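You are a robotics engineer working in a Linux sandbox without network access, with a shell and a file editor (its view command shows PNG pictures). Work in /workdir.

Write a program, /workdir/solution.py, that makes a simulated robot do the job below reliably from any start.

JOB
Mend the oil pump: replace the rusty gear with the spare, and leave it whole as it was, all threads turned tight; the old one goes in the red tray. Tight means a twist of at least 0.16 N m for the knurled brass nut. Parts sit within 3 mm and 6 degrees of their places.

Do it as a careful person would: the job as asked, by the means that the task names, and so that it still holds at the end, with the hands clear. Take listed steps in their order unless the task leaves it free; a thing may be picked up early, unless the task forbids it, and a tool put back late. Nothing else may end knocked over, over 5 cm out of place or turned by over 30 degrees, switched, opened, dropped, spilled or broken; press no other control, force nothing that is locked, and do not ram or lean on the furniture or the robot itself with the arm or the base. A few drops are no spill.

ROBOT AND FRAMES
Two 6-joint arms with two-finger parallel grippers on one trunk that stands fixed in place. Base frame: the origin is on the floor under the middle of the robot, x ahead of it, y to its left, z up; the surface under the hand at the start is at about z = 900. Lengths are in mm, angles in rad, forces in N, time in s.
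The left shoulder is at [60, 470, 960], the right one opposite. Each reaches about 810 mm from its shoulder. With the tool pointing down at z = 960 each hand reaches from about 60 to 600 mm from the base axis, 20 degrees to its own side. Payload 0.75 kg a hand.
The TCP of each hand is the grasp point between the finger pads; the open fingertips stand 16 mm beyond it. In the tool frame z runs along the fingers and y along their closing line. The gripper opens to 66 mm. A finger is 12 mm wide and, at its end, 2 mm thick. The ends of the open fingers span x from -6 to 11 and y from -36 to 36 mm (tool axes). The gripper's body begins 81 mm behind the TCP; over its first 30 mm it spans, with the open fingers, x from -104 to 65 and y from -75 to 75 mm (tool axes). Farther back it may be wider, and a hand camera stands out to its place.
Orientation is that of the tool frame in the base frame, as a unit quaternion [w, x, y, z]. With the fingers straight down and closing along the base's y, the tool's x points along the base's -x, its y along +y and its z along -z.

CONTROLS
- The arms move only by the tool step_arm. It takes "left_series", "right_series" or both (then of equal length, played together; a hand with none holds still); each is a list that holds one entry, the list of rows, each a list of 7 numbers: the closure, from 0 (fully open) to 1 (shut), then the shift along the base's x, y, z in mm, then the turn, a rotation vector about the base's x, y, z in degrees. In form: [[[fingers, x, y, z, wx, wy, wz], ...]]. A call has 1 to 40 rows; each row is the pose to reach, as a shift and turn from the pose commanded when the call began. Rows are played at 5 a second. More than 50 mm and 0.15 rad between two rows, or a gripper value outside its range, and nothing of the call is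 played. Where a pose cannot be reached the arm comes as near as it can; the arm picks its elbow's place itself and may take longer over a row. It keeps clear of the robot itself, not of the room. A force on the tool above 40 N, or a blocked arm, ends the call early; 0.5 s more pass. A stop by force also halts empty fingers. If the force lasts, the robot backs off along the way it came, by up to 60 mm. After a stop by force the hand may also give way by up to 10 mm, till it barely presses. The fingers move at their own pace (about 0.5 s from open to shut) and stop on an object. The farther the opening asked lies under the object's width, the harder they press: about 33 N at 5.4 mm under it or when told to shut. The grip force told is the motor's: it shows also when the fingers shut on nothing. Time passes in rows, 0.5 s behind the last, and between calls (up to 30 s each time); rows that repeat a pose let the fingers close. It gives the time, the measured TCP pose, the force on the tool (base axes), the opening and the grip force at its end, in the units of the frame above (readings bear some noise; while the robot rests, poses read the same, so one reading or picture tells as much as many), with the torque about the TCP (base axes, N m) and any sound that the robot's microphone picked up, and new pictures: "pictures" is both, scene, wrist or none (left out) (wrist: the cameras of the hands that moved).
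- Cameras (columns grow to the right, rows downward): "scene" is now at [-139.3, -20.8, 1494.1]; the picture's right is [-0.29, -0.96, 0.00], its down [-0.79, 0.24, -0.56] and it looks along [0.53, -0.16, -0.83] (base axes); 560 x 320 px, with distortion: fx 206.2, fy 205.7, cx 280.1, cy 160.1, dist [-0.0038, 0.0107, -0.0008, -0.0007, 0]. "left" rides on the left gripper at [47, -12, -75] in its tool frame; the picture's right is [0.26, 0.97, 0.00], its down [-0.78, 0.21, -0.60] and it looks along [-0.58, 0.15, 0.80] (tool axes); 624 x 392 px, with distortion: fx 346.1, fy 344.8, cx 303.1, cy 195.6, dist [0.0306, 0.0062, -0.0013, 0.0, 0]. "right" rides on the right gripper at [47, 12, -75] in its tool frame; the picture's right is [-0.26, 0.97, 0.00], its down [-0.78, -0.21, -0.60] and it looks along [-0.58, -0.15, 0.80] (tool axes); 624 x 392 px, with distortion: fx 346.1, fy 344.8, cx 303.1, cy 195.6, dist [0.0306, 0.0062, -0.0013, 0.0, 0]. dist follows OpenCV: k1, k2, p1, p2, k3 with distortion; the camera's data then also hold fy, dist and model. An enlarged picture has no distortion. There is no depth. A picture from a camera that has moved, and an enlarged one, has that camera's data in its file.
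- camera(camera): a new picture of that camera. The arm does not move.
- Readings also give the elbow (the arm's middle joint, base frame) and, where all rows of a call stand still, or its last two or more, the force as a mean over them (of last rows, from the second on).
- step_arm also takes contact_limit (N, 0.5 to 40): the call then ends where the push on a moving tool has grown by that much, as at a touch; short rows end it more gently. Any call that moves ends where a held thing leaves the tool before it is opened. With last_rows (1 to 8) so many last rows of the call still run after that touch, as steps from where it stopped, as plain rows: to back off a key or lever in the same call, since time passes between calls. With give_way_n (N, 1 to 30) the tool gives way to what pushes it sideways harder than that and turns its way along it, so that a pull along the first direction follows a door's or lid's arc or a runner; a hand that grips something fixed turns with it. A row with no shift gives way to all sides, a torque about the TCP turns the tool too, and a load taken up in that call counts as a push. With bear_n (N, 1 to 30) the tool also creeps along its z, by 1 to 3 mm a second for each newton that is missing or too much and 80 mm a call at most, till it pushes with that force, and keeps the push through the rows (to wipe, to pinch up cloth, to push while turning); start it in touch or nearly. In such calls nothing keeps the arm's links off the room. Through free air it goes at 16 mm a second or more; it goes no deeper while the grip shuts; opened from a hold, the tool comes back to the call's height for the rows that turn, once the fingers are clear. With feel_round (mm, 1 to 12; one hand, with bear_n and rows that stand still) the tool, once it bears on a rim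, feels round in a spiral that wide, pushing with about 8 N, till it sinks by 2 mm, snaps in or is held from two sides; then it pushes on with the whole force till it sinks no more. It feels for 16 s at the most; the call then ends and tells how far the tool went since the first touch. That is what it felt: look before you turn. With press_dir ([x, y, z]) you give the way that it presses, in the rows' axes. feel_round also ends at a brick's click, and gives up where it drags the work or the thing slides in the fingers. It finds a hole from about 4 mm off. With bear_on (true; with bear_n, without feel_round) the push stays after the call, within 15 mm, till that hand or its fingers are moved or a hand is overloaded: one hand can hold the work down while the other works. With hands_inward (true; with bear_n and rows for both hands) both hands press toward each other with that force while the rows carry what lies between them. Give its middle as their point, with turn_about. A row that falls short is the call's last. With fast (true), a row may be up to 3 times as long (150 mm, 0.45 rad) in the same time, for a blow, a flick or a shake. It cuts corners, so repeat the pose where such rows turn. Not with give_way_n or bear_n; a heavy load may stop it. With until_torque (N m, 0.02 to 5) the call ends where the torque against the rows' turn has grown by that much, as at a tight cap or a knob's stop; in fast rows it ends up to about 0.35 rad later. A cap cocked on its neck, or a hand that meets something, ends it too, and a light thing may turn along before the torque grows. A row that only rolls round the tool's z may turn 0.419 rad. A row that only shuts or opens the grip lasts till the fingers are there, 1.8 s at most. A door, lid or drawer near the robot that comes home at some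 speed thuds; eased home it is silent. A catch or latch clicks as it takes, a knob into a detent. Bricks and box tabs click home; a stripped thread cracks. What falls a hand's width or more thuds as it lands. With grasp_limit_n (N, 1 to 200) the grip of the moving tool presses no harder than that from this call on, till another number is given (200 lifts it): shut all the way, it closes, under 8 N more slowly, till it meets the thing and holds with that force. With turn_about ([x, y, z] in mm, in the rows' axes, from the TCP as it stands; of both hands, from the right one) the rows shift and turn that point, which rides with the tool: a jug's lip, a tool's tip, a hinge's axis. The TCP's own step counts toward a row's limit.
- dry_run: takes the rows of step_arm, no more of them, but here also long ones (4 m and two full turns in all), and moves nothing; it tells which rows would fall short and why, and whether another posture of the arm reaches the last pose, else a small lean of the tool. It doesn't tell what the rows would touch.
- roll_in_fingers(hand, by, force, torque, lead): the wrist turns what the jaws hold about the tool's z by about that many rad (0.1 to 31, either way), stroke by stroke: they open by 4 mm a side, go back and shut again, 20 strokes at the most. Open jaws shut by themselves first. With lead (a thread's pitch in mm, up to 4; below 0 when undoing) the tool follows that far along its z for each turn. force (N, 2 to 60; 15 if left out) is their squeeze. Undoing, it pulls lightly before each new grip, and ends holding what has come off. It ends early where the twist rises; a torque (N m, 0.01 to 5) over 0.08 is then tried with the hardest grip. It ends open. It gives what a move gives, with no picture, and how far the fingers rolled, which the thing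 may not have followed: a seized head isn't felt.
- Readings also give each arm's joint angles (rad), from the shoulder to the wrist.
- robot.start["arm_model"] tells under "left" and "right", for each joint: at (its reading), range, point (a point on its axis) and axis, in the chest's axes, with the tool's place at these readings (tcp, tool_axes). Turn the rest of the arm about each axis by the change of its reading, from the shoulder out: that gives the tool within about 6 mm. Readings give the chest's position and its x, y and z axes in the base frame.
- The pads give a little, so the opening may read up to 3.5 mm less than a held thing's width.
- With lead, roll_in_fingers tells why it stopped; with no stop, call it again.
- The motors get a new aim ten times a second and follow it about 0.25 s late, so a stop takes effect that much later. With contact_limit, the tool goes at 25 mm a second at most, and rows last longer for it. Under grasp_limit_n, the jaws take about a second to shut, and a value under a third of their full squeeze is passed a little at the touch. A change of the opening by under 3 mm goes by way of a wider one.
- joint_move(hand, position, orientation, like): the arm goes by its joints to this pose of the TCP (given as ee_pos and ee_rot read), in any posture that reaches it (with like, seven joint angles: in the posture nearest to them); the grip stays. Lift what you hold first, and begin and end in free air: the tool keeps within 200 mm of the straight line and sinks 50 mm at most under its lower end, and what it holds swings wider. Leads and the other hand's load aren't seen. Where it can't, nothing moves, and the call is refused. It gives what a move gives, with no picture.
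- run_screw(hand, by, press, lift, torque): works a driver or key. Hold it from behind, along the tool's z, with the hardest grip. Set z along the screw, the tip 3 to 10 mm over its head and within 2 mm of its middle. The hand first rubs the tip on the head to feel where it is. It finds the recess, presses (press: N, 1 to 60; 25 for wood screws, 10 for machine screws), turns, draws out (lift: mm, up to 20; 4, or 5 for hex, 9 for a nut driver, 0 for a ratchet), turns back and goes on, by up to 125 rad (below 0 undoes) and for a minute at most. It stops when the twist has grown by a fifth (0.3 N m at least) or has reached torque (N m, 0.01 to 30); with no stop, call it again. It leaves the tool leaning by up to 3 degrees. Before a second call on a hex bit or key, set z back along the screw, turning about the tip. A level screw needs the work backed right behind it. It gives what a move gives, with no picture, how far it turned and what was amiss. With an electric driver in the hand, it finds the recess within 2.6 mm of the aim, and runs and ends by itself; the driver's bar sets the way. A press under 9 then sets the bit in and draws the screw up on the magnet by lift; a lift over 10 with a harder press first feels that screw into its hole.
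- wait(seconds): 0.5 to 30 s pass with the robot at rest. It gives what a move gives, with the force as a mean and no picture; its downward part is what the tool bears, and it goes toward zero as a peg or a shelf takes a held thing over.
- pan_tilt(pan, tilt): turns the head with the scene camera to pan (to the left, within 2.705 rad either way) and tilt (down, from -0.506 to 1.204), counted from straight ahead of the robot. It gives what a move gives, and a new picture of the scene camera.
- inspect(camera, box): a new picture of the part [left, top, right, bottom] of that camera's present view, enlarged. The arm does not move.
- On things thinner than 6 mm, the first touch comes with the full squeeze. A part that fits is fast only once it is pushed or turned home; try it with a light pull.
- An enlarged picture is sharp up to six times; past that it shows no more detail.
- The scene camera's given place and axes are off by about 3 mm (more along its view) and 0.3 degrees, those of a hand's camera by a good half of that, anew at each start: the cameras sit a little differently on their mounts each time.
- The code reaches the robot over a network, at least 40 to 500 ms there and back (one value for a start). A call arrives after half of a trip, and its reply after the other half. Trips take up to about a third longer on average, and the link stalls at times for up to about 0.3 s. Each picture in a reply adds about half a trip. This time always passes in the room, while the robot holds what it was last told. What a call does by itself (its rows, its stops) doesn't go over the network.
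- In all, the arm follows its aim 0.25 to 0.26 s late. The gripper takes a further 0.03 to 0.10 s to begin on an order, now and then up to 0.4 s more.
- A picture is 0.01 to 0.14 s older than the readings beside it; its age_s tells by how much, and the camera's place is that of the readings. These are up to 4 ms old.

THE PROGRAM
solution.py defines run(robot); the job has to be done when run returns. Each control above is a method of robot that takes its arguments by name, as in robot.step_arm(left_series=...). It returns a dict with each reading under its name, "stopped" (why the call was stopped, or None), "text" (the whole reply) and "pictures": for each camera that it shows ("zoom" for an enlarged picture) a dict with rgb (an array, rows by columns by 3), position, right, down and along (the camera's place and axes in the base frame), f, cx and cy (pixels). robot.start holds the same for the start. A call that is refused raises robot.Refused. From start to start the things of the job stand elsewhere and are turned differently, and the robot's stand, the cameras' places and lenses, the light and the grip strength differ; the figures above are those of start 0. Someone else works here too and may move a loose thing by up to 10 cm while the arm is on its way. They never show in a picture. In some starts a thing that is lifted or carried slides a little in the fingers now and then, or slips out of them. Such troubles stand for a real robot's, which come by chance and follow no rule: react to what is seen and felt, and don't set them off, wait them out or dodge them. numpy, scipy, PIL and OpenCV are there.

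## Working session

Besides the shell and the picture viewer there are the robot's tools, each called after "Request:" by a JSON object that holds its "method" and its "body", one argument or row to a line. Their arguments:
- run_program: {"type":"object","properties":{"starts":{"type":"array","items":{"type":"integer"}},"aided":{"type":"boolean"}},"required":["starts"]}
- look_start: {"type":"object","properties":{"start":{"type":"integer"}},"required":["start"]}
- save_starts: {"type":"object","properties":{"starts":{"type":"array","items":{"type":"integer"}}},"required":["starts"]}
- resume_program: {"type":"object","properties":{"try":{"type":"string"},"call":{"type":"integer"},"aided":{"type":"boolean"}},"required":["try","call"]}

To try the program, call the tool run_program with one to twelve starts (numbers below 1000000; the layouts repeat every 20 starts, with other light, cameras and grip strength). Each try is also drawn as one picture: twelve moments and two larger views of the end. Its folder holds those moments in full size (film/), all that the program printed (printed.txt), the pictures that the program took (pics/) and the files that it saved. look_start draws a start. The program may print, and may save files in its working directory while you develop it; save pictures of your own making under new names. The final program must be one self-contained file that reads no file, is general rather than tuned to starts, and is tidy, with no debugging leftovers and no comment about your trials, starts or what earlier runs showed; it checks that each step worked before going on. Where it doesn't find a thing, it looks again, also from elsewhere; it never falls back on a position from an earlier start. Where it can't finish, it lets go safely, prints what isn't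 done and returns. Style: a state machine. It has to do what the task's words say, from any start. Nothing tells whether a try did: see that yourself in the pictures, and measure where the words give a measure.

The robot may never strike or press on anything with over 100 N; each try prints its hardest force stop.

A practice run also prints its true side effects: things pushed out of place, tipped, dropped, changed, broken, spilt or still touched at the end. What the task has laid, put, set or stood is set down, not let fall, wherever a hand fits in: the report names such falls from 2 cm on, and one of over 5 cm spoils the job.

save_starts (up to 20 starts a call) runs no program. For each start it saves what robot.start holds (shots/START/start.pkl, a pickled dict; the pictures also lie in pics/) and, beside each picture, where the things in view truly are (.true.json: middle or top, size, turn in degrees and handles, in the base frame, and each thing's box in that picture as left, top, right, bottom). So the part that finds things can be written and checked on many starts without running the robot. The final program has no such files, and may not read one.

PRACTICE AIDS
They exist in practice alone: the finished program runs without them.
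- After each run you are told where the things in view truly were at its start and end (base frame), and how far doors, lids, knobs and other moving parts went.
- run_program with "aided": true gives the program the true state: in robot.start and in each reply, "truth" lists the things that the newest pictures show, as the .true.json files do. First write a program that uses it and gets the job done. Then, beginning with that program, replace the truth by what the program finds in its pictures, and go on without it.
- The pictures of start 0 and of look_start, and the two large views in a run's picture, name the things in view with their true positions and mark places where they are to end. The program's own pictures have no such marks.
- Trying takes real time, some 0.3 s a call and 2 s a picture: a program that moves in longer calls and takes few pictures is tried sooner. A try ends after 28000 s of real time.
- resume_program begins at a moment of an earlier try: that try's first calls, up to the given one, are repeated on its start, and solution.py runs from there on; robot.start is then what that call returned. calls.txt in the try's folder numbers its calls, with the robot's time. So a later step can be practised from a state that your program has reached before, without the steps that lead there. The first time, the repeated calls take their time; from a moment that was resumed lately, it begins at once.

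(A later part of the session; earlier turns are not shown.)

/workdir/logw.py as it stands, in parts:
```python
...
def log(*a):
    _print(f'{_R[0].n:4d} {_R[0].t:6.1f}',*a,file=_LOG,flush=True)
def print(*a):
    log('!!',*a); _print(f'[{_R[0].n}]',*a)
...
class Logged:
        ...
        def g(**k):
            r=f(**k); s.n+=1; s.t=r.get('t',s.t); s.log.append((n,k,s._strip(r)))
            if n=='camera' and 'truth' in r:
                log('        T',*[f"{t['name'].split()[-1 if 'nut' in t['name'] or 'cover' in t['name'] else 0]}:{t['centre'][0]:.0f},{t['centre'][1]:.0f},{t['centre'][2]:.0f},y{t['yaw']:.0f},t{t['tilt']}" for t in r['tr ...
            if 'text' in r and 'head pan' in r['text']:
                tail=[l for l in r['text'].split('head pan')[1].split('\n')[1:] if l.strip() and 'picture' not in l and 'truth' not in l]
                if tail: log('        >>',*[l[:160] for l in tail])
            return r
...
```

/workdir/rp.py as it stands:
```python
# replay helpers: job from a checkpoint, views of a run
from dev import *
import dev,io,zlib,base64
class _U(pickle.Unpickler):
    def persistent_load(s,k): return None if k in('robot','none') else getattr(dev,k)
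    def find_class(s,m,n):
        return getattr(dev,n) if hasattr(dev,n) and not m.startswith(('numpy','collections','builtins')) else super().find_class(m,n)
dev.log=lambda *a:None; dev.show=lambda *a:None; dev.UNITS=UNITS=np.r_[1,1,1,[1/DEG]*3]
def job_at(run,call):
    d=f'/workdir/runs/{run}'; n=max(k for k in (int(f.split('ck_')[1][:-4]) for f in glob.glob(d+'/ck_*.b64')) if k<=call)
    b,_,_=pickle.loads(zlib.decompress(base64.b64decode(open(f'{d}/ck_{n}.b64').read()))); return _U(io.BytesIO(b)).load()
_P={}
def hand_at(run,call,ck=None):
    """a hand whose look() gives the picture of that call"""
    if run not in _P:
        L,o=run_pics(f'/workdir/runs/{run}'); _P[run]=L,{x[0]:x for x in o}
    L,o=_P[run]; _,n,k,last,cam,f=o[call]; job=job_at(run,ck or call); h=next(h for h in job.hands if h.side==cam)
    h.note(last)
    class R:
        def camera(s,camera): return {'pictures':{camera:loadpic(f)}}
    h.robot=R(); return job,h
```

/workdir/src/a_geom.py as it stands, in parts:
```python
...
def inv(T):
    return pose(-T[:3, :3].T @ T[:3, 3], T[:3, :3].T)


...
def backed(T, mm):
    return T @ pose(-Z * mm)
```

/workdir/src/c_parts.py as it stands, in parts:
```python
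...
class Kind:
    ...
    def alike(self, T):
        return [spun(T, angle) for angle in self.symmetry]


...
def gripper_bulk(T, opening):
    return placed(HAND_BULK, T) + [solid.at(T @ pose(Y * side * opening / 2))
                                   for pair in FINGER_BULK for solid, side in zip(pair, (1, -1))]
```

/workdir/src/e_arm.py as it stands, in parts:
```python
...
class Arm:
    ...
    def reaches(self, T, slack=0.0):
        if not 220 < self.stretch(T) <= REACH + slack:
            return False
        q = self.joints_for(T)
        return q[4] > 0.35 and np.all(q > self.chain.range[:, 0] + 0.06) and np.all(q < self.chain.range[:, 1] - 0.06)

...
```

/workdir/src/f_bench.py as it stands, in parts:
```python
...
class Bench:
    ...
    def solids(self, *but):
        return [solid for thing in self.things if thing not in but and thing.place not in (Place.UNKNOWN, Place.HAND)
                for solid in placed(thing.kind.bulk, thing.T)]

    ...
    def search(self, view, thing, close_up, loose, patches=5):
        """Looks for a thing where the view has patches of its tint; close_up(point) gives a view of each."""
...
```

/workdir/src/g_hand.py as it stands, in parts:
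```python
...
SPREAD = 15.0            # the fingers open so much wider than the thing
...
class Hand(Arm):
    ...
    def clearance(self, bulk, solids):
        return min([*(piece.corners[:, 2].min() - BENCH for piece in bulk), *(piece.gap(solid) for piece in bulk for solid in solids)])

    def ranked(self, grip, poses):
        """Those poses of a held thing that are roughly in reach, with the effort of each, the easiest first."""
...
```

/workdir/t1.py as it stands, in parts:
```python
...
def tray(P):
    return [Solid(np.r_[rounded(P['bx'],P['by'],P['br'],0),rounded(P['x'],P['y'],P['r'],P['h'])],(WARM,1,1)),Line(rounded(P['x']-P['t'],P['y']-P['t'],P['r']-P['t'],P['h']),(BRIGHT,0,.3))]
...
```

View /workdir/v/m.jpg

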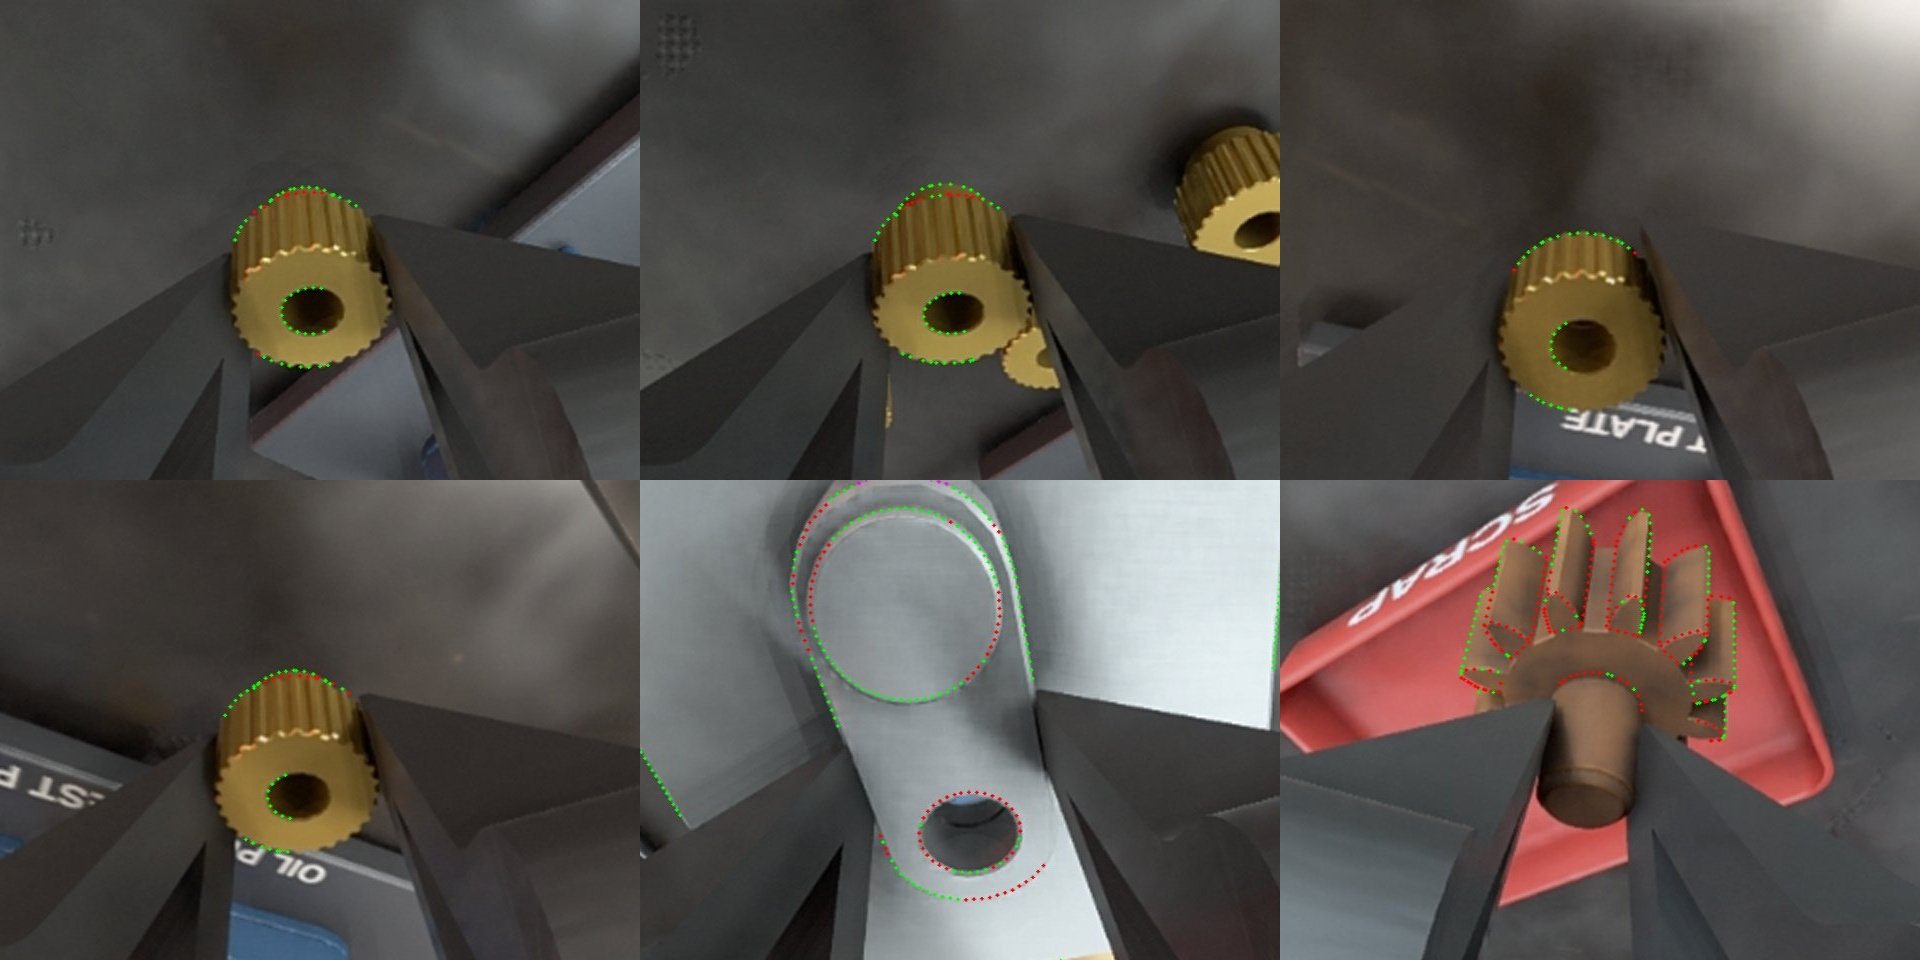

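```bash
cd /workdir && cat dev.py | head -40; cat > t9.py <<'E'
from rp import *
job=job_at('015_start6',528); b=job.bench; g=b.rusty; print(g.T.round(2),g.middle,b.tray.T.round(2))
for h in job.hands:
    print(h.side,h.load)
    sources=g.kind.alike(g.T); solids=b.solids(g)
    for grip in g.kind.grips:
        r=h.ranked(grip,sources)
        if r: print(grip.lean,[(round(e),h.reaches(T@inv(grip.held)),round(min(h.clearance(gripper_bulk(backed(T@inv(grip.held),mm),grip.width+SPREAD),solids) for mm in (0,22,45)),1)) for e,T in r])
E
python t9.py; ls runs/015_start6/pics | grep -n "" | sed -n '100,112p'
```

```text
import json,pickle,glob,os,sys
import numpy as np,cv2
np.set_printoptions(precision=2,suppress=True,linewidth=200)
for _f in sorted(glob.glob('/workdir/src/[a-y]_*.py')): exec(compile(open(_f).read(),_f,'exec'))
def loadpic(f):
    d=json.load(open(f[:-4]+'.json')); d['rgb']=cv2.imread(f)[:,:,::-1].copy(); return d
def draw(view,part,T,others=(),im=None,s=2,col=None):
    if im is None: im=cv2.resize((255*(view.rgb[:,:,::-1]/255.)**.8).astype(np.uint8),None,fx=s,fy=s,interpolation=cv2.INTER_CUBIC)
    e=Edges(view,part,T,others)
    if len(e.points):
        uv,n=e.image(T); n,t,w,sh=e.seek(T,2)
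        for p,q,ww,ss,w0 in zip(uv,t,w,sh,e.weight):
            c=(255,0,255) if ss==0 else (0,255,0) if ww>.3*w0 and np.linalg.norm(p-q)<1 else (0,0,255)
            cv2.circle(im,tuple(((p+.5)*s*16-8).astype(int)),14,col or c,-1,cv2.LINE_AA,4)
    return im
def grid(ims,n,out='/workdir/v/a.png',s=1):
    H=max(i.shape[0] for i in ims); W=max(i.shape[1] for i in ims)
    ims=[cv2.copyMakeBorder(i,0,H-i.shape[0],0,W-i.shape[1],cv2.BORDER_CONSTANT) for i in ims]
    while len(ims)%n: ims.append(ims[0]*0)
    m=np.vstack([np.hstack(ims[i:i+n]) for i in range(0,len(ims),n)])
    if s!=1: m=cv2.resize(m,None,fx=s,fy=s,interpolation=cv2.INTER_AREA)
    cv2.imwrite(out,m)
def truth_pose(t,z=None):
    c=list(t['centre'])
    if z is not None: c[2]=z
    return pose(c,turn(Z*np.radians(t['yaw'])))
def run_pics(run):
    """(call index, name, args, reply, camera, picture) for each picture of a logged run"""
    L=pickle.load(open(run+'/log.pkl','rb')); fs=sorted(glob.glob(run+'/pics/*.png')); js=[json.load(open(f[:-4]+'.json')) if os.path.exists(f[:-4]+'.json') else None for f in fs]
    out=[]; used=set(); last=L[0][2]
    for i,(n,k,r) in enumerate(L):
        if 't' in r: last=r
        for cam,p in r.get('pictures',{}).items():
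            for f,j in zip(fs,js):
                if j and f not in used and f.endswith(cam+'.png') and np.allclose(j['position'],p['position']) and abs(j['age_s']-p['age_s'])<1e-6 and abs(j['cx']-p['cx'])<1e-6:
                    used.add(f); out.append((i,n,k,last,cam,f)); break
    return L,out
[[ -0.24   0.68   0.69 450.12]
 [  0.64   0.65  -0.41 150.62]
 [ -0.73   0.34  -0.59 933.75]
 [  0.     0.     0.     1.  ]] [466.76 140.8  919.51] [[ -0.09  -1.     0.   542.82]
 [  1.    -0.09  -0.   162.59]
 [  0.     0.     1.   900.  ]
 [  0.     0.     0.     1.  ]]
right None
110 [(65, np.True_, np.float64(-3.1))]
120 [(63, np.True_, np.float64(-3.0))]
240 [(58, False, np.float64(-3.5))]
250 [(60, np.True_, np.float64(-3.9))]
left None
110 [(39, np.True_, 0.0), (57, np.True_, np.float64(-3.1))]
120 [(10, np.True_, 0.0), (25, np.True_, 0.0), (32, np.True_, 0.0), (48, np.True_, np.float64(-3.0)), (58, np.True_, np.float64(-4.6))]
130 [(6, np.True_, 0.0), (21, np.True_, 0.0), (30, np.True_, 0.0), (45, np.True_, np.float64(-2.7)), (54, np.True_, np.float64(-4.5))]
140 [(15, np.True_, 0.0), (24, np.True_, 0.0), (31, np.True_, 0.0), (44, np.True_, np.float64(-2.3)), (52, np.True_, np.float64(-4.2))]
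150 [(25, np.True_, 0.5), (30, np.True_, 0.0), (35, np.True_, np.float64(1.7)), (45, np.True_, np.float64(-2.7)), (52, np.True_, np.float64(-3.8))]
160 [(35, np.True_, 1.7), (37, np.True_, 0.0), (42, np.True_, np.float64(0.6)), (48, np.True_, np.float64(-3.9)), (53, np.False_, np.float64(-4.9)), (60, np.True_, np.float64(-6.4))]
170 [(45, np.False_, 1.6), (46, np.True_, 0.0), (49, np.False_, np.float64(-0.1)), (52, np.True_, np.float64(-4.8)), (56, np.False_, np.float64(-5.9)), (60, np.True_, np.float64(-6.5)), (64, np.False_, np.float64(-6.9))]
180 [(55, np.False_, 0.0), (55, np.False_, 0.0), (57, np.False_, np.float64(-0.5)), (58, np.False_, np.float64(-5.4)), (60, np.False_, np.float64(-6.7)), (60, np.False_, np.float64(-7.3)), (63, np.False_, np.float64(-7.1)), (63, np.False_, np.float64(-6.1)), (65, np.False_, np.float64(-5.3)), (66, np.False_, np.float64(-16.4)), (68, np.False_, np.float64(-18.2)), (68, np.False_, np.float64(-13.7))]
190 [(58, np.False_, 0.0), (58, np.False_, 0.0), (59, np.False_, 0.0), (60, np.False_, np.float64(-5.5)), (60, np.False_, np.float64(-4.1)), (62, np.False_, np.float64(-7.2)), (63, np.False_, np.float64(-6.6))]
200 [(48, np.True_, 1.1), (51, np.True_, np.float64(1.5)), (51, np.False_, 0.0), (57, np.False_, np.float64(-3.4)), (58, np.False_, np.float64(-4.7)), (64, np.False_, np.float64(-6.7))]
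210 [(38, np.True_, 0.5), (43, np.False_, 0.0), (45, np.True_, np.float64(2.3)), (55, np.False_, np.float64(-2.5)), (57, np.False_, np.float64(-3.8))]
220 [(29, np.True_, 0.0), (38, np.False_, 0.0), (41, np.True_, 2.5), (55, np.False_, np.float64(-2.4)), (58, np.False_, np.float64(-4.4))]
230 [(20, np.True_, 0.0), (35, np.False_, 0.0), (40, np.True_, 0.0), (56, np.False_, np.float64(-3.0)), (61, np.False_, np.float64(-4.9))]
240 [(23, np.True_, 0.0), (39, np.False_, 0.0), (43, np.True_, 0.0), (60, np.False_, np.float64(-3.5)), (65, np.False_, np.float64(-5.3))]
250 [(39, False, 0.0), (50, np.True_, 0.0), (69, np.False_, np.float64(-3.9))]
260 [(62, False, 0.0)]
100:493_right.png
101:506_right.json
102:506_right.png
103:509_right.json
104:509_right.png
105:512_right.json
106:512_right.png
107:517_right.json
108:517_right.png
109:520_right.json
110:520_right.png
111:522_right.json
112:522_right.png
```

```bash
cd /workdir && cat > st2.py <<'E'
import re,glob,sys
for f in sorted(glob.glob(f'runs/{sys.argv[1]}_*/log.txt')):
    print(f); cur=None; seq=[]
    for l in list(open(f))+['0 0 == END']:
        if '==' in l:
            if cur and cur.startswith(('FIT_NUT','TIGHTEN')): print('  ',cur,sw,' '.join(seq[-7:]))
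            cur=' '.join(l.split()[3:6]); seq=[]; sw=''
        m=re.search(r'sweep lean (\S+) range (\S+)',l)
        if m: sw=f'{l.split()[2][0]}{m[1]}/{m[2]}'
        m=re.search(r'screw rise (\S+) twist (\S+) rolled (\S+)',l)
        if m: seq.append(f'{m[1]}:{m[2].replace("0.",".")}:{float(m[3]):.0f}')
        if 'regrip' in l: seq.append('|')
E
python st2.py 015
```

```text
runs/015_start0/log.txt
   FIT_NUT nut 1 r0/5.70 0.70:.00:1 | 0.63:-.01:0 0.56:-.01:0 0.49:.07:0 0.46:.06:0 0.43:.19:0
   FIT_NUT nut 2 r0/5.70 0.82:-.01:1 0.75:.02:1 0.68:.03:1 0.61:.01:1 0.54:.04:1 0.47:-.01:1 0.40:.20:1
   FIT_NUT nut 3 r0/5.70 0.78:.04:2 0.71:.02:2 0.64:.02:2 0.57:.02:2 0.52:.01:2 | 0.45:.18:1
   FIT_NUT nut 4 r12/1.52 0.88:.01:0 0.81:.07:0 0.78:.00:0 0.74:.00:0 | 0.67:-.05:1 0.60:.13:0
   TIGHTEN nut 1 r0/5.70 | -0.07:.41:0
   TIGHTEN nut 2 r0/5.70 | -0.07:.36:0
   TIGHTEN nut 3 r0/5.70 | -0.07:.17:1 -0.10:.43:1
   TIGHTEN nut 4 r12/1.52 | -0.07:.32:2
runs/015_start1/log.txt
   FIT_NUT nut 1 r12/2.28 0.78:-.03:0 0.74:.01:0 | 0.67:.02:1 0.60:-.01:1 0.53:-.01:1 0.46:.23:1
   FIT_NUT nut 2 r0/3.42 0.72:.07:1 0.70:.05:1 | 0.63:-.01:1 0.56:-.02:0 0.49:.05:0 0.42:.14:1
   FIT_NUT nut 3 r0/5.70 0.71:.02:1 0.64:.02:1 0.62:.02:1 | 0.55:.01:0 0.48:.01:0 0.41:.22:0
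   FIT_NUT nut 4 r18/1.14 1.13:-.02:2 1.06:-.03:1 0.99:-.01:1 0.97:.03:1 | 0.90:-.04:2 0.83:.18:2
   TIGHTEN nut 1 r12/2.28 | -0.07:.13:0 -0.10:.03:0 -0.17:.24:1
   TIGHTEN nut 2 r0/3.42 | -0.07:.22:1
   TIGHTEN nut 3 r0/5.70 | -0.07:.04:1 -0.14:.35:1
   TIGHTEN nut 4 r24/1.33 | -0.07:.05:1 -0.14:.30:0
runs/015_start3/log.txt
   FIT_NUT nut 1 r0/5.70 0.78:-.04:0 0.71:-.03:0 0.64:.02:1 0.57:.02:1 0.50:.04:1 0.43:.10:1 0.40:.28:0
   FIT_NUT nut 2 r0/5.70 0.61:.07:1 0.58:.03:1 0.51:.01:1 0.44:.07:1 0.41:.08:1 | 0.34:.27:3
   FIT_NUT nut 3 r0/5.70 0.72:-.04:0 0.69:.02:0 | 0.62:.01:0 0.55:.04:0 0.48:.02:1 0.41:.16:1
   FIT_NUT nut 4 r0/5.70 0.78:.04:1 0.71:.04:0 0.64:.01:0 0.57:.06:1 0.54:.04:1 0.47:.04:1 0.40:.21:1
   TIGHTEN nut 1 r0/5.70 | -0.07:.33:1
   TIGHTEN nut 2 r0/5.70 | -0.07:.32:0
   TIGHTEN nut 3 r0/5.70 | -0.07:.28:0
   TIGHTEN nut 4 r0/5.70 | -0.07:.39:0
runs/015_start4/log.txt
   FIT_NUT nut 1 r0/5.70 0.71:.06:1 0.68:.06:0 0.65:.05:0 0.58:-.03:0 0.51:.02:0 0.44:.09:0 0.41:.13:0
   FIT_NUT nut 2 r0/5.70 0.71:.06:1 0.68:.04:1 0.61:.02:1 0.54:.06:1 0.51:.06:1 0.44:.04:1 0.37:.29:1
   FIT_NUT nut 3 r0/5.70 0.71:.00:0 0.64:-.02:0 0.59:-.01:0 | 0.53:-.02:1 0.46:-.01:1 0.39:.24:1
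   FIT_NUT nut 4 r0/5.70 0.78:.06:1 0.75:.04:1 0.68:.03:0 0.61:.06:0 0.54:.04:0 0.47:.02:0 0.40:.28:0
   TIGHTEN nut 1 r0/5.70 | -0.07:.28:1
   TIGHTEN nut 2 r0/5.70 | -0.07:-.01:1 -0.14:.39:0
   TIGHTEN nut 3 r0/5.70 | -0.07:.04:1 -0.14:.40:0
   TIGHTEN nut 4 r0/5.70 | -0.07:.35:0
runs/015_start5/log.txt
runs/015_start6/log.txt
   FIT_NUT nut 1 r12/2.28 0.78:.02:0 0.74:-.03:0 | 0.67:-.03:0 0.60:-.05:1 0.53:-.02:1 0.46:.11:1
   FIT_NUT nut 2 r0/5.70 0.78:.03:1 0.71:.02:1 0.64:.01:1 0.57:.04:1 0.50:.04:1 0.43:.06:0 0.39:.22:0
   FIT_NUT nut 3 r0/5.70 0.71:-.02:1 0.66:.09:0 | 0.59:.04:1 0.52:.05:0 0.45:.03:0 0.38:.32:0
   FIT_NUT nut 4 r18/1.33 | 0.26:-.08:1 0.19:-.01:1 0.12:-.01:1 0.06:.04:2 | -0.01:.14:1
   TIGHTEN nut 1 r12/2.28 | -0.07:.30:0
   TIGHTEN nut 2 r0/5.70 | -0.07:.31:3
   TIGHTEN nut 3 r0/5.70 | -0.07:.28:1
   TIGHTEN nut 4 r18/1.33 | -0.07:.19:0 -0.10:.28:0
```

```bash
cd /workdir && cat > st3.py <<'E'
import pickle,sys,numpy as np,re
# true nut yaws and the twist, call by call, over the last strokes
run=sys.argv[1]; L=pickle.load(open(f'runs/{run}/log.pkl','rb')); a,b=map(int,sys.argv[2:4])
for i in range(a,b):
    n,k,r=L[i]
    t=[f"{x['yaw']:.0f}" for x in r.get('truth',[]) if x['name']=='knurled brass nut']
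    if 'right_torque' in r: print(i,n[:6],'q7 %.3f'%r['right_joint angles'][6],'tz %.2f'%r['right_torque'][2],'w %.1f'%r['right_gripper_width'],'g %.0f'%r['right_gripper_force'],t)
    else: print(i,n,t)
E
python st3.py 015_start4 570 580; echo; python st3.py 015_start4 738 770
```

```text
570 step_a q7 1.395 tz 0.01 w 20.0 g 33 ['-8', '176', '-139', '-45']
571 step_a q7 1.747 tz 0.06 w 20.0 g 33 ['-8', '176', '-139', '-65']
572 step_a q7 1.892 tz 0.05 w 20.0 g 33 ['-8', '176', '-139', '-73']
573 step_a q7 2.244 tz 0.04 w 20.0 g 33 ['-8', '176', '-139', '-94']
574 step_a q7 2.567 tz 0.30 w 20.0 g 33 ['-8', '176', '-139', '-107']
575 step_a q7 2.604 tz 0.01 w 33.8 g 0 ['-8', '176', '-139', '-107']
576 step_a q7 -1.525 tz 0.00 w 33.8 g 0 ['-8', '176', '-139', '-107']
577 step_a q7 -1.531 tz -0.01 w 33.8 g 0 ['-8', '176', '-139', '-107']
578 camera ['-8', '176', '-139', '-107']
579 step_a q7 -1.531 tz 0.00 w 37.0 g 0 ['-8', '176', '-139', '-107']

738 camera ['-15', '-14', '-171', '-107']
739 step_a q7 1.885 tz 0.03 w 34.0 g 0 ['-15', '-14', '-171', '-107']
740 step_a q7 -1.522 tz 0.05 w 34.0 g 0 ['-15', '-14', '-171', '-107']
741 camera ['-15', '-14', '-171', '-107']
742 step_a q7 -1.525 tz 0.02 w 34.0 g 0 ['-15', '-14', '-171', '-107']
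743 camera ['-15', '-14', '-171', '-107']
744 step_a q7 -1.525 tz -0.05 w 34.0 g 0 ['-15', '-14', '-171', '-107']
745 step_a q7 -1.525 tz -0.02 w 34.0 g 0 ['-15', '-14', '-171', '-107']
746 step_a q7 -2.871 tz 0.04 w 34.0 g 0 ['-15', '-14', '-171', '-107']
747 step_a q7 -2.875 tz 0.02 w 20.5 g 33 ['-15', '-14', '-171', '-107']
748 step_a q7 -2.536 tz -0.02 w 20.4 g 33 ['-15', '-14', '-171', '-107']
749 step_a q7 -2.227 tz 0.38 w 20.4 g 33 ['-15', '-14', '-171', '-116']
750 step_a q7 -2.224 tz 0.00 w 33.9 g 0 ['-15', '-14', '-171', '-116']
751 step_a q7 -1.573 tz 0.02 w 33.9 g 0 ['-15', '-14', '-171', '-116']
752 step_a q7 -1.573 tz -0.04 w 33.9 g 0 ['-15', '-14', '-171', '-116']
753 camera ['-15', '-14', '-171', '-116']
754 step_a q7 -1.573 tz 0.05 w 33.9 g 0 ['-15', '-14', '-171', '-116']
755 step_a q7 -0.246 tz -0.03 w 33.9 g 0 ['-15', '-14', '-171', '-116']
756 camera ['-15', '-14', '-171', '-116']
757 step_a q7 -0.241 tz 0.00 w 33.9 g 0 ['-15', '-14', '-171', '-116']
758 camera ['-15', '-14', '-171', '-116']
759 step_a q7 -0.250 tz -0.03 w 33.9 g 0 ['-15', '-14', '-171', '-116']
760 step_a q7 -0.250 tz -0.01 w 33.9 g 0 ['-15', '-14', '-171', '-116']
761 step_a q7 -2.927 tz -0.01 w 33.9 g 0 ['-15', '-14', '-171', '-116']
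762 step_a q7 -2.930 tz -0.02 w 33.9 g 0 ['-15', '-14', '-171', '-116']
763 step_a q7 -2.930 tz 0.01 w 20.9 g 33 ['-15', '-14', '-171', '-116']
764 step_a q7 -2.585 tz 0.04 w 20.3 g 33 ['-15', '-14', '-174', '-116']
765 step_a q7 -2.272 tz 0.39 w 20.1 g 33 ['-15', '-14', '-179', '-116']
766 step_a q7 -2.272 tz 0.04 w 34.2 g 0 ['-15', '-14', '-180', '-116']
767 step_a q7 -0.257 tz 0.06 w 34.2 g 0 ['-15', '-14', '-180', '-116']
768 step_a q7 -0.246 tz 0.02 w 34.2 g 0 ['-15', '-14', '-180', '-116']
769 camera ['-15', '-14', '-180', '-116']
```

```bash
cd /workdir && cat > st4.py <<'E'
import re,glob,sys,numpy as np
num=lambda s:[float(x) for x in re.findall(r'-?\d+\.?\d*',s)]
for f in sorted(glob.glob(f'runs/{sys.argv[1]}_*/log.txt')):
    print(f); cur=None
    for l in list(open(f))+['9999 0 == END']:
        if '==' in l:
            if cur and not cur.startswith(('SURV','TIGH','INSP','FINI')):
                o=f'  {cur:18s} {int(l.split()[0])-c0:3d}c {sw} set{ns}'
                if rg: rg=np.array(rg); o+=f' regrip xy{np.hypot(rg[:,0],rg[:,1]).max():.1f} z{rg[:,2].min():.1f}..{rg[:,2].max():.1f}'
                if un: un=np.array(un); o+=f' stroke xy{np.hypot(un[:,0],un[:,1]).max():.1f} z{un[:,2].min():.1f}..{un[:,2].max():.1f}'
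                if an: o+=f' saw{max(an):.1f}'
                print(o,*ex)
            cur=' '.join(l.split()[3:6]).split(' cpu')[0]; c0=int(l.split()[0]); rg=[]; un=[]; ex=[]; sw=''; ns=0; an=[]
        m=re.search(r'sweep lean (\S+) range (\S+)',l)
        if m: sw=f'{l.split()[2][0]}{m[1]}/{m[2]}'
        if ' settle' in l: ns+=1
        if 'regrip' in l: rg.append(num(l.split('regrip')[1])[:3])
        if ' undo' in l: un.append(num(l.split('undo')[1])[:3])
        if 'screw rise' in l: un.append(num(l.split('[')[1])[:3])
        if ' saw ' in l: an.append(np.linalg.norm(num(l.split('saw')[1])[:3]))
        if 'rests at' in l: ex.append('rest'+l.split()[-1])
        if 'wriggle' in l: ex.append('w')
        if ' relay ' in l: ex.append('relay')
        if ' picks ' in l: ex.append(l.split()[2][0]+'pick'+l.split('lean')[1].split()[0]+'e'+l.split()[-1])
        m=re.search(r'room (\S+) of',l)
        if m and float(m[1])<14: ex.append('ROOM'+m[1])
E
python st4.py 015
```

```text
runs/015_start0/log.txt
  UNDO_NUT nut 1      65c r0/5.70 set5 regrip xy1.7 z-4.2..0.6 stroke xy1.0 z-4.0..2.0 saw1.6
  UNDO_NUT nut 2      68c r0/5.70 set8 regrip xy1.4 z-3.0..3.3 stroke xy0.8 z-2.7..1.7 saw2.5
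  UNDO_NUT nut 3      64c r0/5.70 set5 regrip xy1.5 z-3.7..0.7 stroke xy0.8 z-2.2..0.7 saw0.8
  UNDO_NUT nut 4     193c r12/1.52 set53 regrip xy2.2 z-7.8..-0.6 stroke xy1.7 z-4.1..2.5 saw1.4
  LIFT_COVER cover    29c  set4 saw1.6 rpick0e12
  SCRAP_GEAR rusty gear  59c  set5 saw1.1 relay rpick0e4 lpick16e39
  FIT_GEAR spare      70c  set12 saw1.3 relay lpick0e3 rpick0e2 rest1.1
  FIT_COVER cover     45c  set6 saw0.3 rpick0e8 rest0.9
  FIT_NUT nut 1       82c r0/5.70 set13 regrip xy1.7 z-4.5..3.2 stroke xy1.3 z-0.5..2.5 saw1.0 rpick0e1 rest-1.4
  FIT_NUT nut 2       93c r0/5.70 set24 regrip xy1.6 z0.6..7.7 stroke xy2.5 z0.1..4.7 saw2.5 rpick0e3 rest3.2 w w
  FIT_NUT nut 3       77c r0/5.70 set11 regrip xy2.1 z-3.1..3.6 stroke xy2.3 z-1.3..1.4 saw0.7 rpick0e1 rest-2.1
  FIT_NUT nut 4      162c r12/1.52 set25 regrip xy3.6 z-2.3..2.0 stroke xy1.5 z-2.3..4.9 saw1.7 rpick12e30 rest2.9 w w
runs/015_start1/log.txt
  UNDO_NUT nut 1      98c r12/2.28 set18 regrip xy3.1 z-5.6..0.6 stroke xy2.1 z-3.6..0.8 saw2.4
  UNDO_NUT nut 1       5c r12/2.28 set0 saw0.4
  FIND nut 1           5c  set0 saw1.2
  UNDO_NUT nut 2      95c r0/3.42 set15 regrip xy1.4 z-5.5..0.3 stroke xy1.0 z-1.6..2.3 saw2.0
  UNDO_NUT nut 3      62c r0/5.70 set4 regrip xy0.7 z-3.4..0.6 stroke xy0.8 z-2.1..0.7 saw1.1
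  UNDO_NUT nut 4     209c r24/1.33 set53 regrip xy1.9 z-6.5..-0.2 stroke xy1.7 z-3.4..1.6 saw1.5
  LIFT_COVER cover    25c  set1 saw1.3 rpick6e23
  SCRAP_GEAR rusty gear  57c  set4 saw0.7 relay rpick8e20 lpick24e54
  FIT_GEAR spare      68c  set10 saw1.3 relay lpick16e55 rpick8e19 rest1.6
  FIT_COVER cover     44c  set5 saw1.7 rpick6e23 rest0.2
  FIT_NUT nut 1      166c r12/2.28 set35 regrip xy1.2 z-6.4..-3.8 stroke xy2.7 z-0.8..2.7 saw3.1 relay rpick48e115 rpick12e28 rest3.4 w
  FIT_NUT nut 2       98c r0/3.42 set14 regrip xy2.1 z-4.4..0.9 stroke xy2.9 z-2.2..1.5 saw2.6 rpick0e7 rest-0.8
  FIT_NUT nut 3       81c r0/5.70 set12 regrip xy1.5 z-2.9..2.0 stroke xy1.5 z-2.0..1.9 saw2.3 rpick0e1 rest0.8 w
  FIT_NUT nut 4      232c r18/1.14 set75 regrip xy2.3 z-7.4..-2.4 stroke xy2.3 z-1.5..6.5 saw1.8 rpick18e44 rest0.5
runs/015_start3/log.txt
  UNDO_NUT nut 1      61c r0/5.70 set2 regrip xy1.6 z-3.8..1.2 stroke xy1.5 z-2.3..1.3 saw0.9
  UNDO_NUT nut 2      63c r0/5.70 set4 regrip xy2.2 z-3.6..1.6 stroke xy1.4 z-2.1..1.5 saw0.7
  UNDO_NUT nut 3      62c r0/5.70 set3 regrip xy1.8 z-4.0..-0.1 stroke xy1.0 z-1.7..0.3 saw0.6
  UNDO_NUT nut 4      66c r0/5.70 set6 regrip xy1.5 z-3.6..0.3 stroke xy1.6 z-2.3..1.2 saw1.4
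  LIFT_COVER cover    25c  set1 saw1.0 rpick0e3
  SCRAP_GEAR rusty gear  55c  set3 saw0.9 relay rpick0e1 lpick16e37
  FIT_GEAR spare      65c  set7 saw1.1 relay lpick8e19 rpick0e1 rest0.8
  FIT_COVER cover     51c  set9 rpick0e3 rest-0.2
  FIT_NUT nut 1       76c r0/5.70 set8 regrip xy1.2 z-1.6..0.2 stroke xy0.9 z-1.5..0.2 saw1.9 rpick0e0 rest0.5 w w w w
  FIT_NUT nut 2       79c r0/5.70 set11 regrip xy2.1 z-1.7..2.2 stroke xy2.7 z-1.5..2.1 saw1.3 rpick0e1 rest-1.7
  FIT_NUT nut 3       73c r0/5.70 set7 regrip xy1.7 z-1.7..2.4 stroke xy1.1 z-1.3..2.2 saw0.8 rpick0e1 rest-1.9
  FIT_NUT nut 4       78c r0/5.70 set14 regrip xy2.2 z-2.9..2.8 stroke xy2.0 z-1.9..2.0 saw3.5 rpick0e1 rest0.2
runs/015_start4/log.txt
  UNDO_NUT nut 1      67c r0/5.70 set6 regrip xy1.2 z-3.6..1.4 stroke xy1.0 z-2.4..1.0 saw1.1
  UNDO_NUT nut 2      65c r0/5.70 set5 regrip xy1.3 z-2.7..1.3 stroke xy0.9 z-1.7..1.1 saw1.0
  UNDO_NUT nut 3      64c r0/5.70 set5 regrip xy1.5 z-3.5..0.2 stroke xy0.9 z-2.2..0.3 saw0.7
  UNDO_NUT nut 4      63c r0/5.70 set3 regrip xy0.9 z-2.5..2.6 stroke xy0.7 z-1.6..1.2 saw3.2
  LIFT_COVER cover    25c  set1 saw1.1 rpick0e7
  SCRAP_GEAR rusty gear  55c  set2 saw1.5 relay rpick8e18 lpick0e7
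  FIT_GEAR spare      38c  set8 saw0.6 rpick24e56 rest0.0
  FIT_COVER cover      6c  set0
  FIND cover           3c  set0
  FIT_COVER cover     43c  set4 saw1.2 rpick0e4 rest-0.8
  FIT_NUT nut 1       69c r0/5.70 set5 regrip xy1.1 z-2.8..1.3 stroke xy0.9 z-1.6..1.4 saw1.7 rpick0e0 rest-0.2
  FIT_NUT nut 2       68c r0/5.70 set5 regrip xy1.7 z-2.4..-0.6 stroke xy2.0 z-2.2..0.1 saw1.5 rpick0e0 rest-0.3
  FIT_NUT nut 3       73c r0/5.70 set5 regrip xy1.1 z-1.3..-0.2 stroke xy1.1 z-1.0..-0.1 saw1.1 rpick0e1 rest1.2 w
  FIT_NUT nut 4       73c r0/5.70 set8 regrip xy1.3 z-4.7..-0.1 stroke xy1.1 z-1.7..-0.3 saw2.9 rpick0e2 rest-2.0
runs/015_start5/log.txt
  UNDO_NUT nut 1     124c r12/2.28 set20 regrip xy1.0 z-7.0..0.1 stroke xy1.7 z-5.8..1.9 saw1.2
  UNDO_NUT nut 2      65c r0/5.70 set5 regrip xy1.0 z-4.1..2.3 stroke xy0.9 z-2.0..2.1 saw1.2
  UNDO_NUT nut 3      66c r0/5.70 set5 regrip xy2.0 z-3.2..1.4 stroke xy1.3 z-2.2..1.3 saw1.1
  UNDO_NUT nut 4     246c r12/1.14 set66 regrip xy1.4 z-10.0..-4.5 stroke xy1.3 z-6.6..1.6 saw1.1
  LIFT_COVER cover    28c  set3 saw0.5 rpick0e5
  SCRAP_GEAR rusty gear  32c  set1 saw4.4 lpick16e36
  FIT_GEAR spare      21c  set3 saw0.6 lpick16e36
  FIT_GEAR spare       5c  set0
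  FIT_GEAR spare       5c  set0
  FIT_GEAR spare       5c  set0
runs/015_start6/log.txt
  UNDO_NUT nut 1     106c r12/2.28 set2 regrip xy1.1 z-2.5..1.3 stroke xy1.2 z-2.5..1.4 saw0.7
  UNDO_NUT nut 2      68c r0/5.70 set8 regrip xy2.2 z-3.9..0.3 stroke xy1.7 z-1.8..1.3 saw0.9
  UNDO_NUT nut 3      66c r0/5.70 set6 regrip xy1.2 z-3.6..1.2 stroke xy0.8 z-2.4..1.1 saw0.5
  UNDO_NUT nut 4     202c r18/1.33 set46 regrip xy1.8 z-6.7..-1.7 stroke xy2.0 z-4.7..2.2 saw0.9
  LIFT_COVER cover    28c  set3 saw0.8 rpick6e18
  SCRAP_GEAR rusty gear  42c  set3 saw0.5 relay rpick32e74 lpick8e20
  FIND rusty gear      4c  set0
  SCRAP_GEAR rusty gear   2c  set0
  SCRAP_GEAR rusty gear   2c  set0
  SCRAP_GEAR rusty gear   2c  set0
  FIT_GEAR spare      90c  set7 saw1.1 relay lpick0e41 relay lpick32e74 rpick24e56 rest0.7
  FIT_COVER cover     45c  set6 saw0.6 rpick6e18 rest0.6
  FIT_NUT nut 1      138c r12/2.28 set36 regrip xy1.4 z-8.1..-3.9 stroke xy1.3 z-1.9..2.2 saw3.4 rpick12e28 rest0.1
  FIT_NUT nut 2       77c r0/5.70 set13 regrip xy2.1 z-4.2..-1.0 stroke xy1.1 z-1.7..0.4 saw0.8 rpick0e0 rest-1.7
  FIT_NUT nut 3       74c r0/5.70 set9 regrip xy1.6 z-3.4..-0.3 stroke xy0.8 z-1.6..-0.1 saw1.0 rpick0e1 rest-0.2
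  FIT_NUT nut 4      195c r18/1.33 set33 regrip xy1.9 z-6.9..-1.5 stroke xy1.6 z-2.4..1.8 saw1.4 rpick18e43 rest0.3
```

```bash
cd /workdir && awk '$1>=267 && $1<=310' runs/015_start5/log.txt | grep -v "  T " | sed -E 's/ +/ /g; s/\[ /[/g; s/ \]/]/g; s/([0-9]\.[0-9])[0-9]/\1/g' | cut -c1-140; python - <<'E'
import pickle,numpy as np
np.set_printoptions(precision=3,suppress=True,linewidth=200)
L=pickle.load(open('runs/015_start5/log.pkl','rb'))
for i in range(296,306):
    n,k,r=L[i]
    if 'right_torque' in r: print(i,len(k.get('right_series',[[]])[0]),np.array(r['right_joint angles'])[[0,1,3,4,5,6]],r['right_ee_pos'],r['right_wrist_force'],r['right_gripper_width'])
E
```

```text
 267 520.0 sight nut 3 61 0.9 [-0.2 -0.4 1.3 0.4 -0.5 -1.0]
 267 520.0 took [-0.0 -0.0 -0.1 -0.0 0.0 0.] thing [-0.2 -0.4 0.5 0.0 -0. -1.0]
 267 520.0 == UNDO_NUT nut 4 cpu 15
 267 520.0 right sweep lean 12 range 1.1
 268 523.5 right travel to [384. 5. 1019.] room 15 of 1
 270 526.3 anchor 175 0.7 saw [-0.3 0.3 1.0 -0.1 0.2 0.1] took [-0.6 0.1 0.9 0.0 0.0 0.0]
 270 526.3 gauge nut 4 62 0.9 [0.1 -0.2 0.6 0.2 -0.0 -0.4]
 272 528.4 anchor 204 0.7 saw [-0.0 0.7 -0.4 -0.3 0.1 0.0] took [-0.0 0.3 -0.2 -0.0 0.0 0.0]
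 273 531.6 settle [-0.4 0.0 3.0] [0.2 -0.1 -0.1] bias [0. 0. 0. 0. 0. 0.]
 274 534.3 settle [0.1 -0.0 4.6] [0.2 -0.2 -0.0] bias [0.4 -4.3 2.1 -0.4 -1.4 2.2]
 275 537.1 settle [0.1 -0.4 -0.1] [0.0 0.0 -0.0] bias [0.4 -7.2 -1.6 -0.5 1.6 2.8]
 277 539.9 regrip [0.0 0.1 -5.6] rise 0.0
 278 542.6 settle [0.4 -0.2 -1.3] [-0.0 -0.0 0.0] bias [0.4 -7.2 -1.6 -0.5 1.6 2.8]
 280 545.6 undo [-0.1 0.2 -1.5] [-10. -13.5 -1.5] [0.1 -0.2 -0.0] 20.8
 282 549.1 regrip [-0.1 0.4 -6.0] rise 0.2
 283 551.8 settle [0.2 -0.7 -1.0] [-0.1 -0.0 0.0] bias [0.4 -7.2 -1.6 -0.5 1.6 2.8]
 285 554.8 undo [0.0 -0.0 -1.3] [-11.5 -15.2 -2.] [0.1 -0.3 -0.0] 20.4
 287 557.9 regrip [-0.4 -0.1 -6.4] rise 0.5
 288 560.6 settle [0.2 -0.0 -0.6] [-0.0 -0.0 0.0] bias [0.4 -7.2 -1.6 -0.5 1.6 2.8]
 290 563.6 undo [0.0 0.0 -0.7] [-9.7 -13.3 -3.1] [0.2 -0.2 -0.0] 20.2
 292 566.5 regrip [-0.7 -0.0 -6.4] rise 0.7
 293 569.2 settle [-0.2 0.9 0.2] [0.1 -0.0 -0.0] bias [0.4 -7.2 -1.6 -0.5 1.6 2.8]
 295 572.3 undo [0.1 0.4 -0.0] [-10.3 -13.7 -2.9] [0.1 -0.3 -0.0] 20.2
 297 575.4 regrip [-0.6 0.1 -6.6] rise 0.9
 298 578.0 settle [-0.4 0.2 -3.8] [-0.2 -0.1 0.0] bias [0.4 -7.2 -1.6 -0.5 1.6 2.8]
 299 580.8 settle [0.4 -0.5 0.2] [-0.0 -0.0 -0.0] bias [1.7 -6.4 4.6 -3.1 -3.4 4.0]
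 301 583.8 undo [-0.0 -0.0 -0.9] [-8.9 -9.8 0.2] [0.1 -0.2 -0.0] 20.5
 303 586.9 regrip [-0.4 0.2 -4.8] rise 1.1
 304 589.5 settle [-0.9 1. -1.1] [0.0 0.0 0.0] bias [1.7 -6.4 4.6 -3.1 -3.4 4.0]
 306 592.5 undo [0.1 -0.2 -1.9] [-9.1 -12.8 -0.5] [0.0 -0.1 -0.0] 20.6
 308 595.9 regrip [-0.2 -0.7 -4.4] rise 1.4
 309 598.6 settle [-0.5 -0.6 3.7] [0.4 0.0 0.1] bias [1.7 -6.4 4.6 -3.1 -3.4 4.0]
 310 601.5 settle [-0.1 0.9 -0.4] [0.0 0.0 -0.0] bias [0.9 -12.8 9. -0.4 -5.1 2.3]
296 1 [ 0.951  0.735  0.731  0.119  1.477 -0.565] [379.8, 18.5, 980.4] [-7.2, -10.3, -3.7] 34.1
297 6 [ 1.03   0.731  0.721 -0.119  1.485  0.651] [380.2, 17.8, 985.2] [-8.4, -14.8, -4.5] 34.1
298 10 [ 1.03   0.74   0.712 -0.117  1.492  0.653] [380.0, 17.7, 982.4] [0.1, 0.5, -0.2] 34.1
299 10 [ 1.033  0.74   0.728 -0.119  1.482  0.654] [379.1, 18.6, 978.3] [-3.2, -4.3, -4.6] 34.1
300 1 [ 1.031  0.74   0.723 -0.119  1.485  0.654] [379.3, 17.9, 979.5] [-7.1, -12.2, -4.4] 20.5
301 6 [ 0.953  0.737  0.73   0.113  1.478 -0.555] [379.4, 18.2, 979.8] [-8.9, -9.8, 0.2] 20.5
302 1 [ 0.953  0.737  0.728  0.115  1.477 -0.565] [379.7, 18.9, 979.7] [3.0, 3.9, 2.1] 33.5
303 6 [ 1.031  0.731  0.724 -0.12   1.484  0.656] [380.0, 17.7, 983.7] [-8.9, -14.2, -4.3] 33.5
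304 10 [ 1.03   0.737  0.728 -0.122  1.484  0.653] [380.5, 17.0, 979.9] [-2.3, -3.0, -2.0] 33.5
305 1 [ 1.033  0.737  0.723 -0.12   1.485  0.654] [379.3, 18.1, 980.7] [-9.0, -14.7, -3.9] 20.7
```

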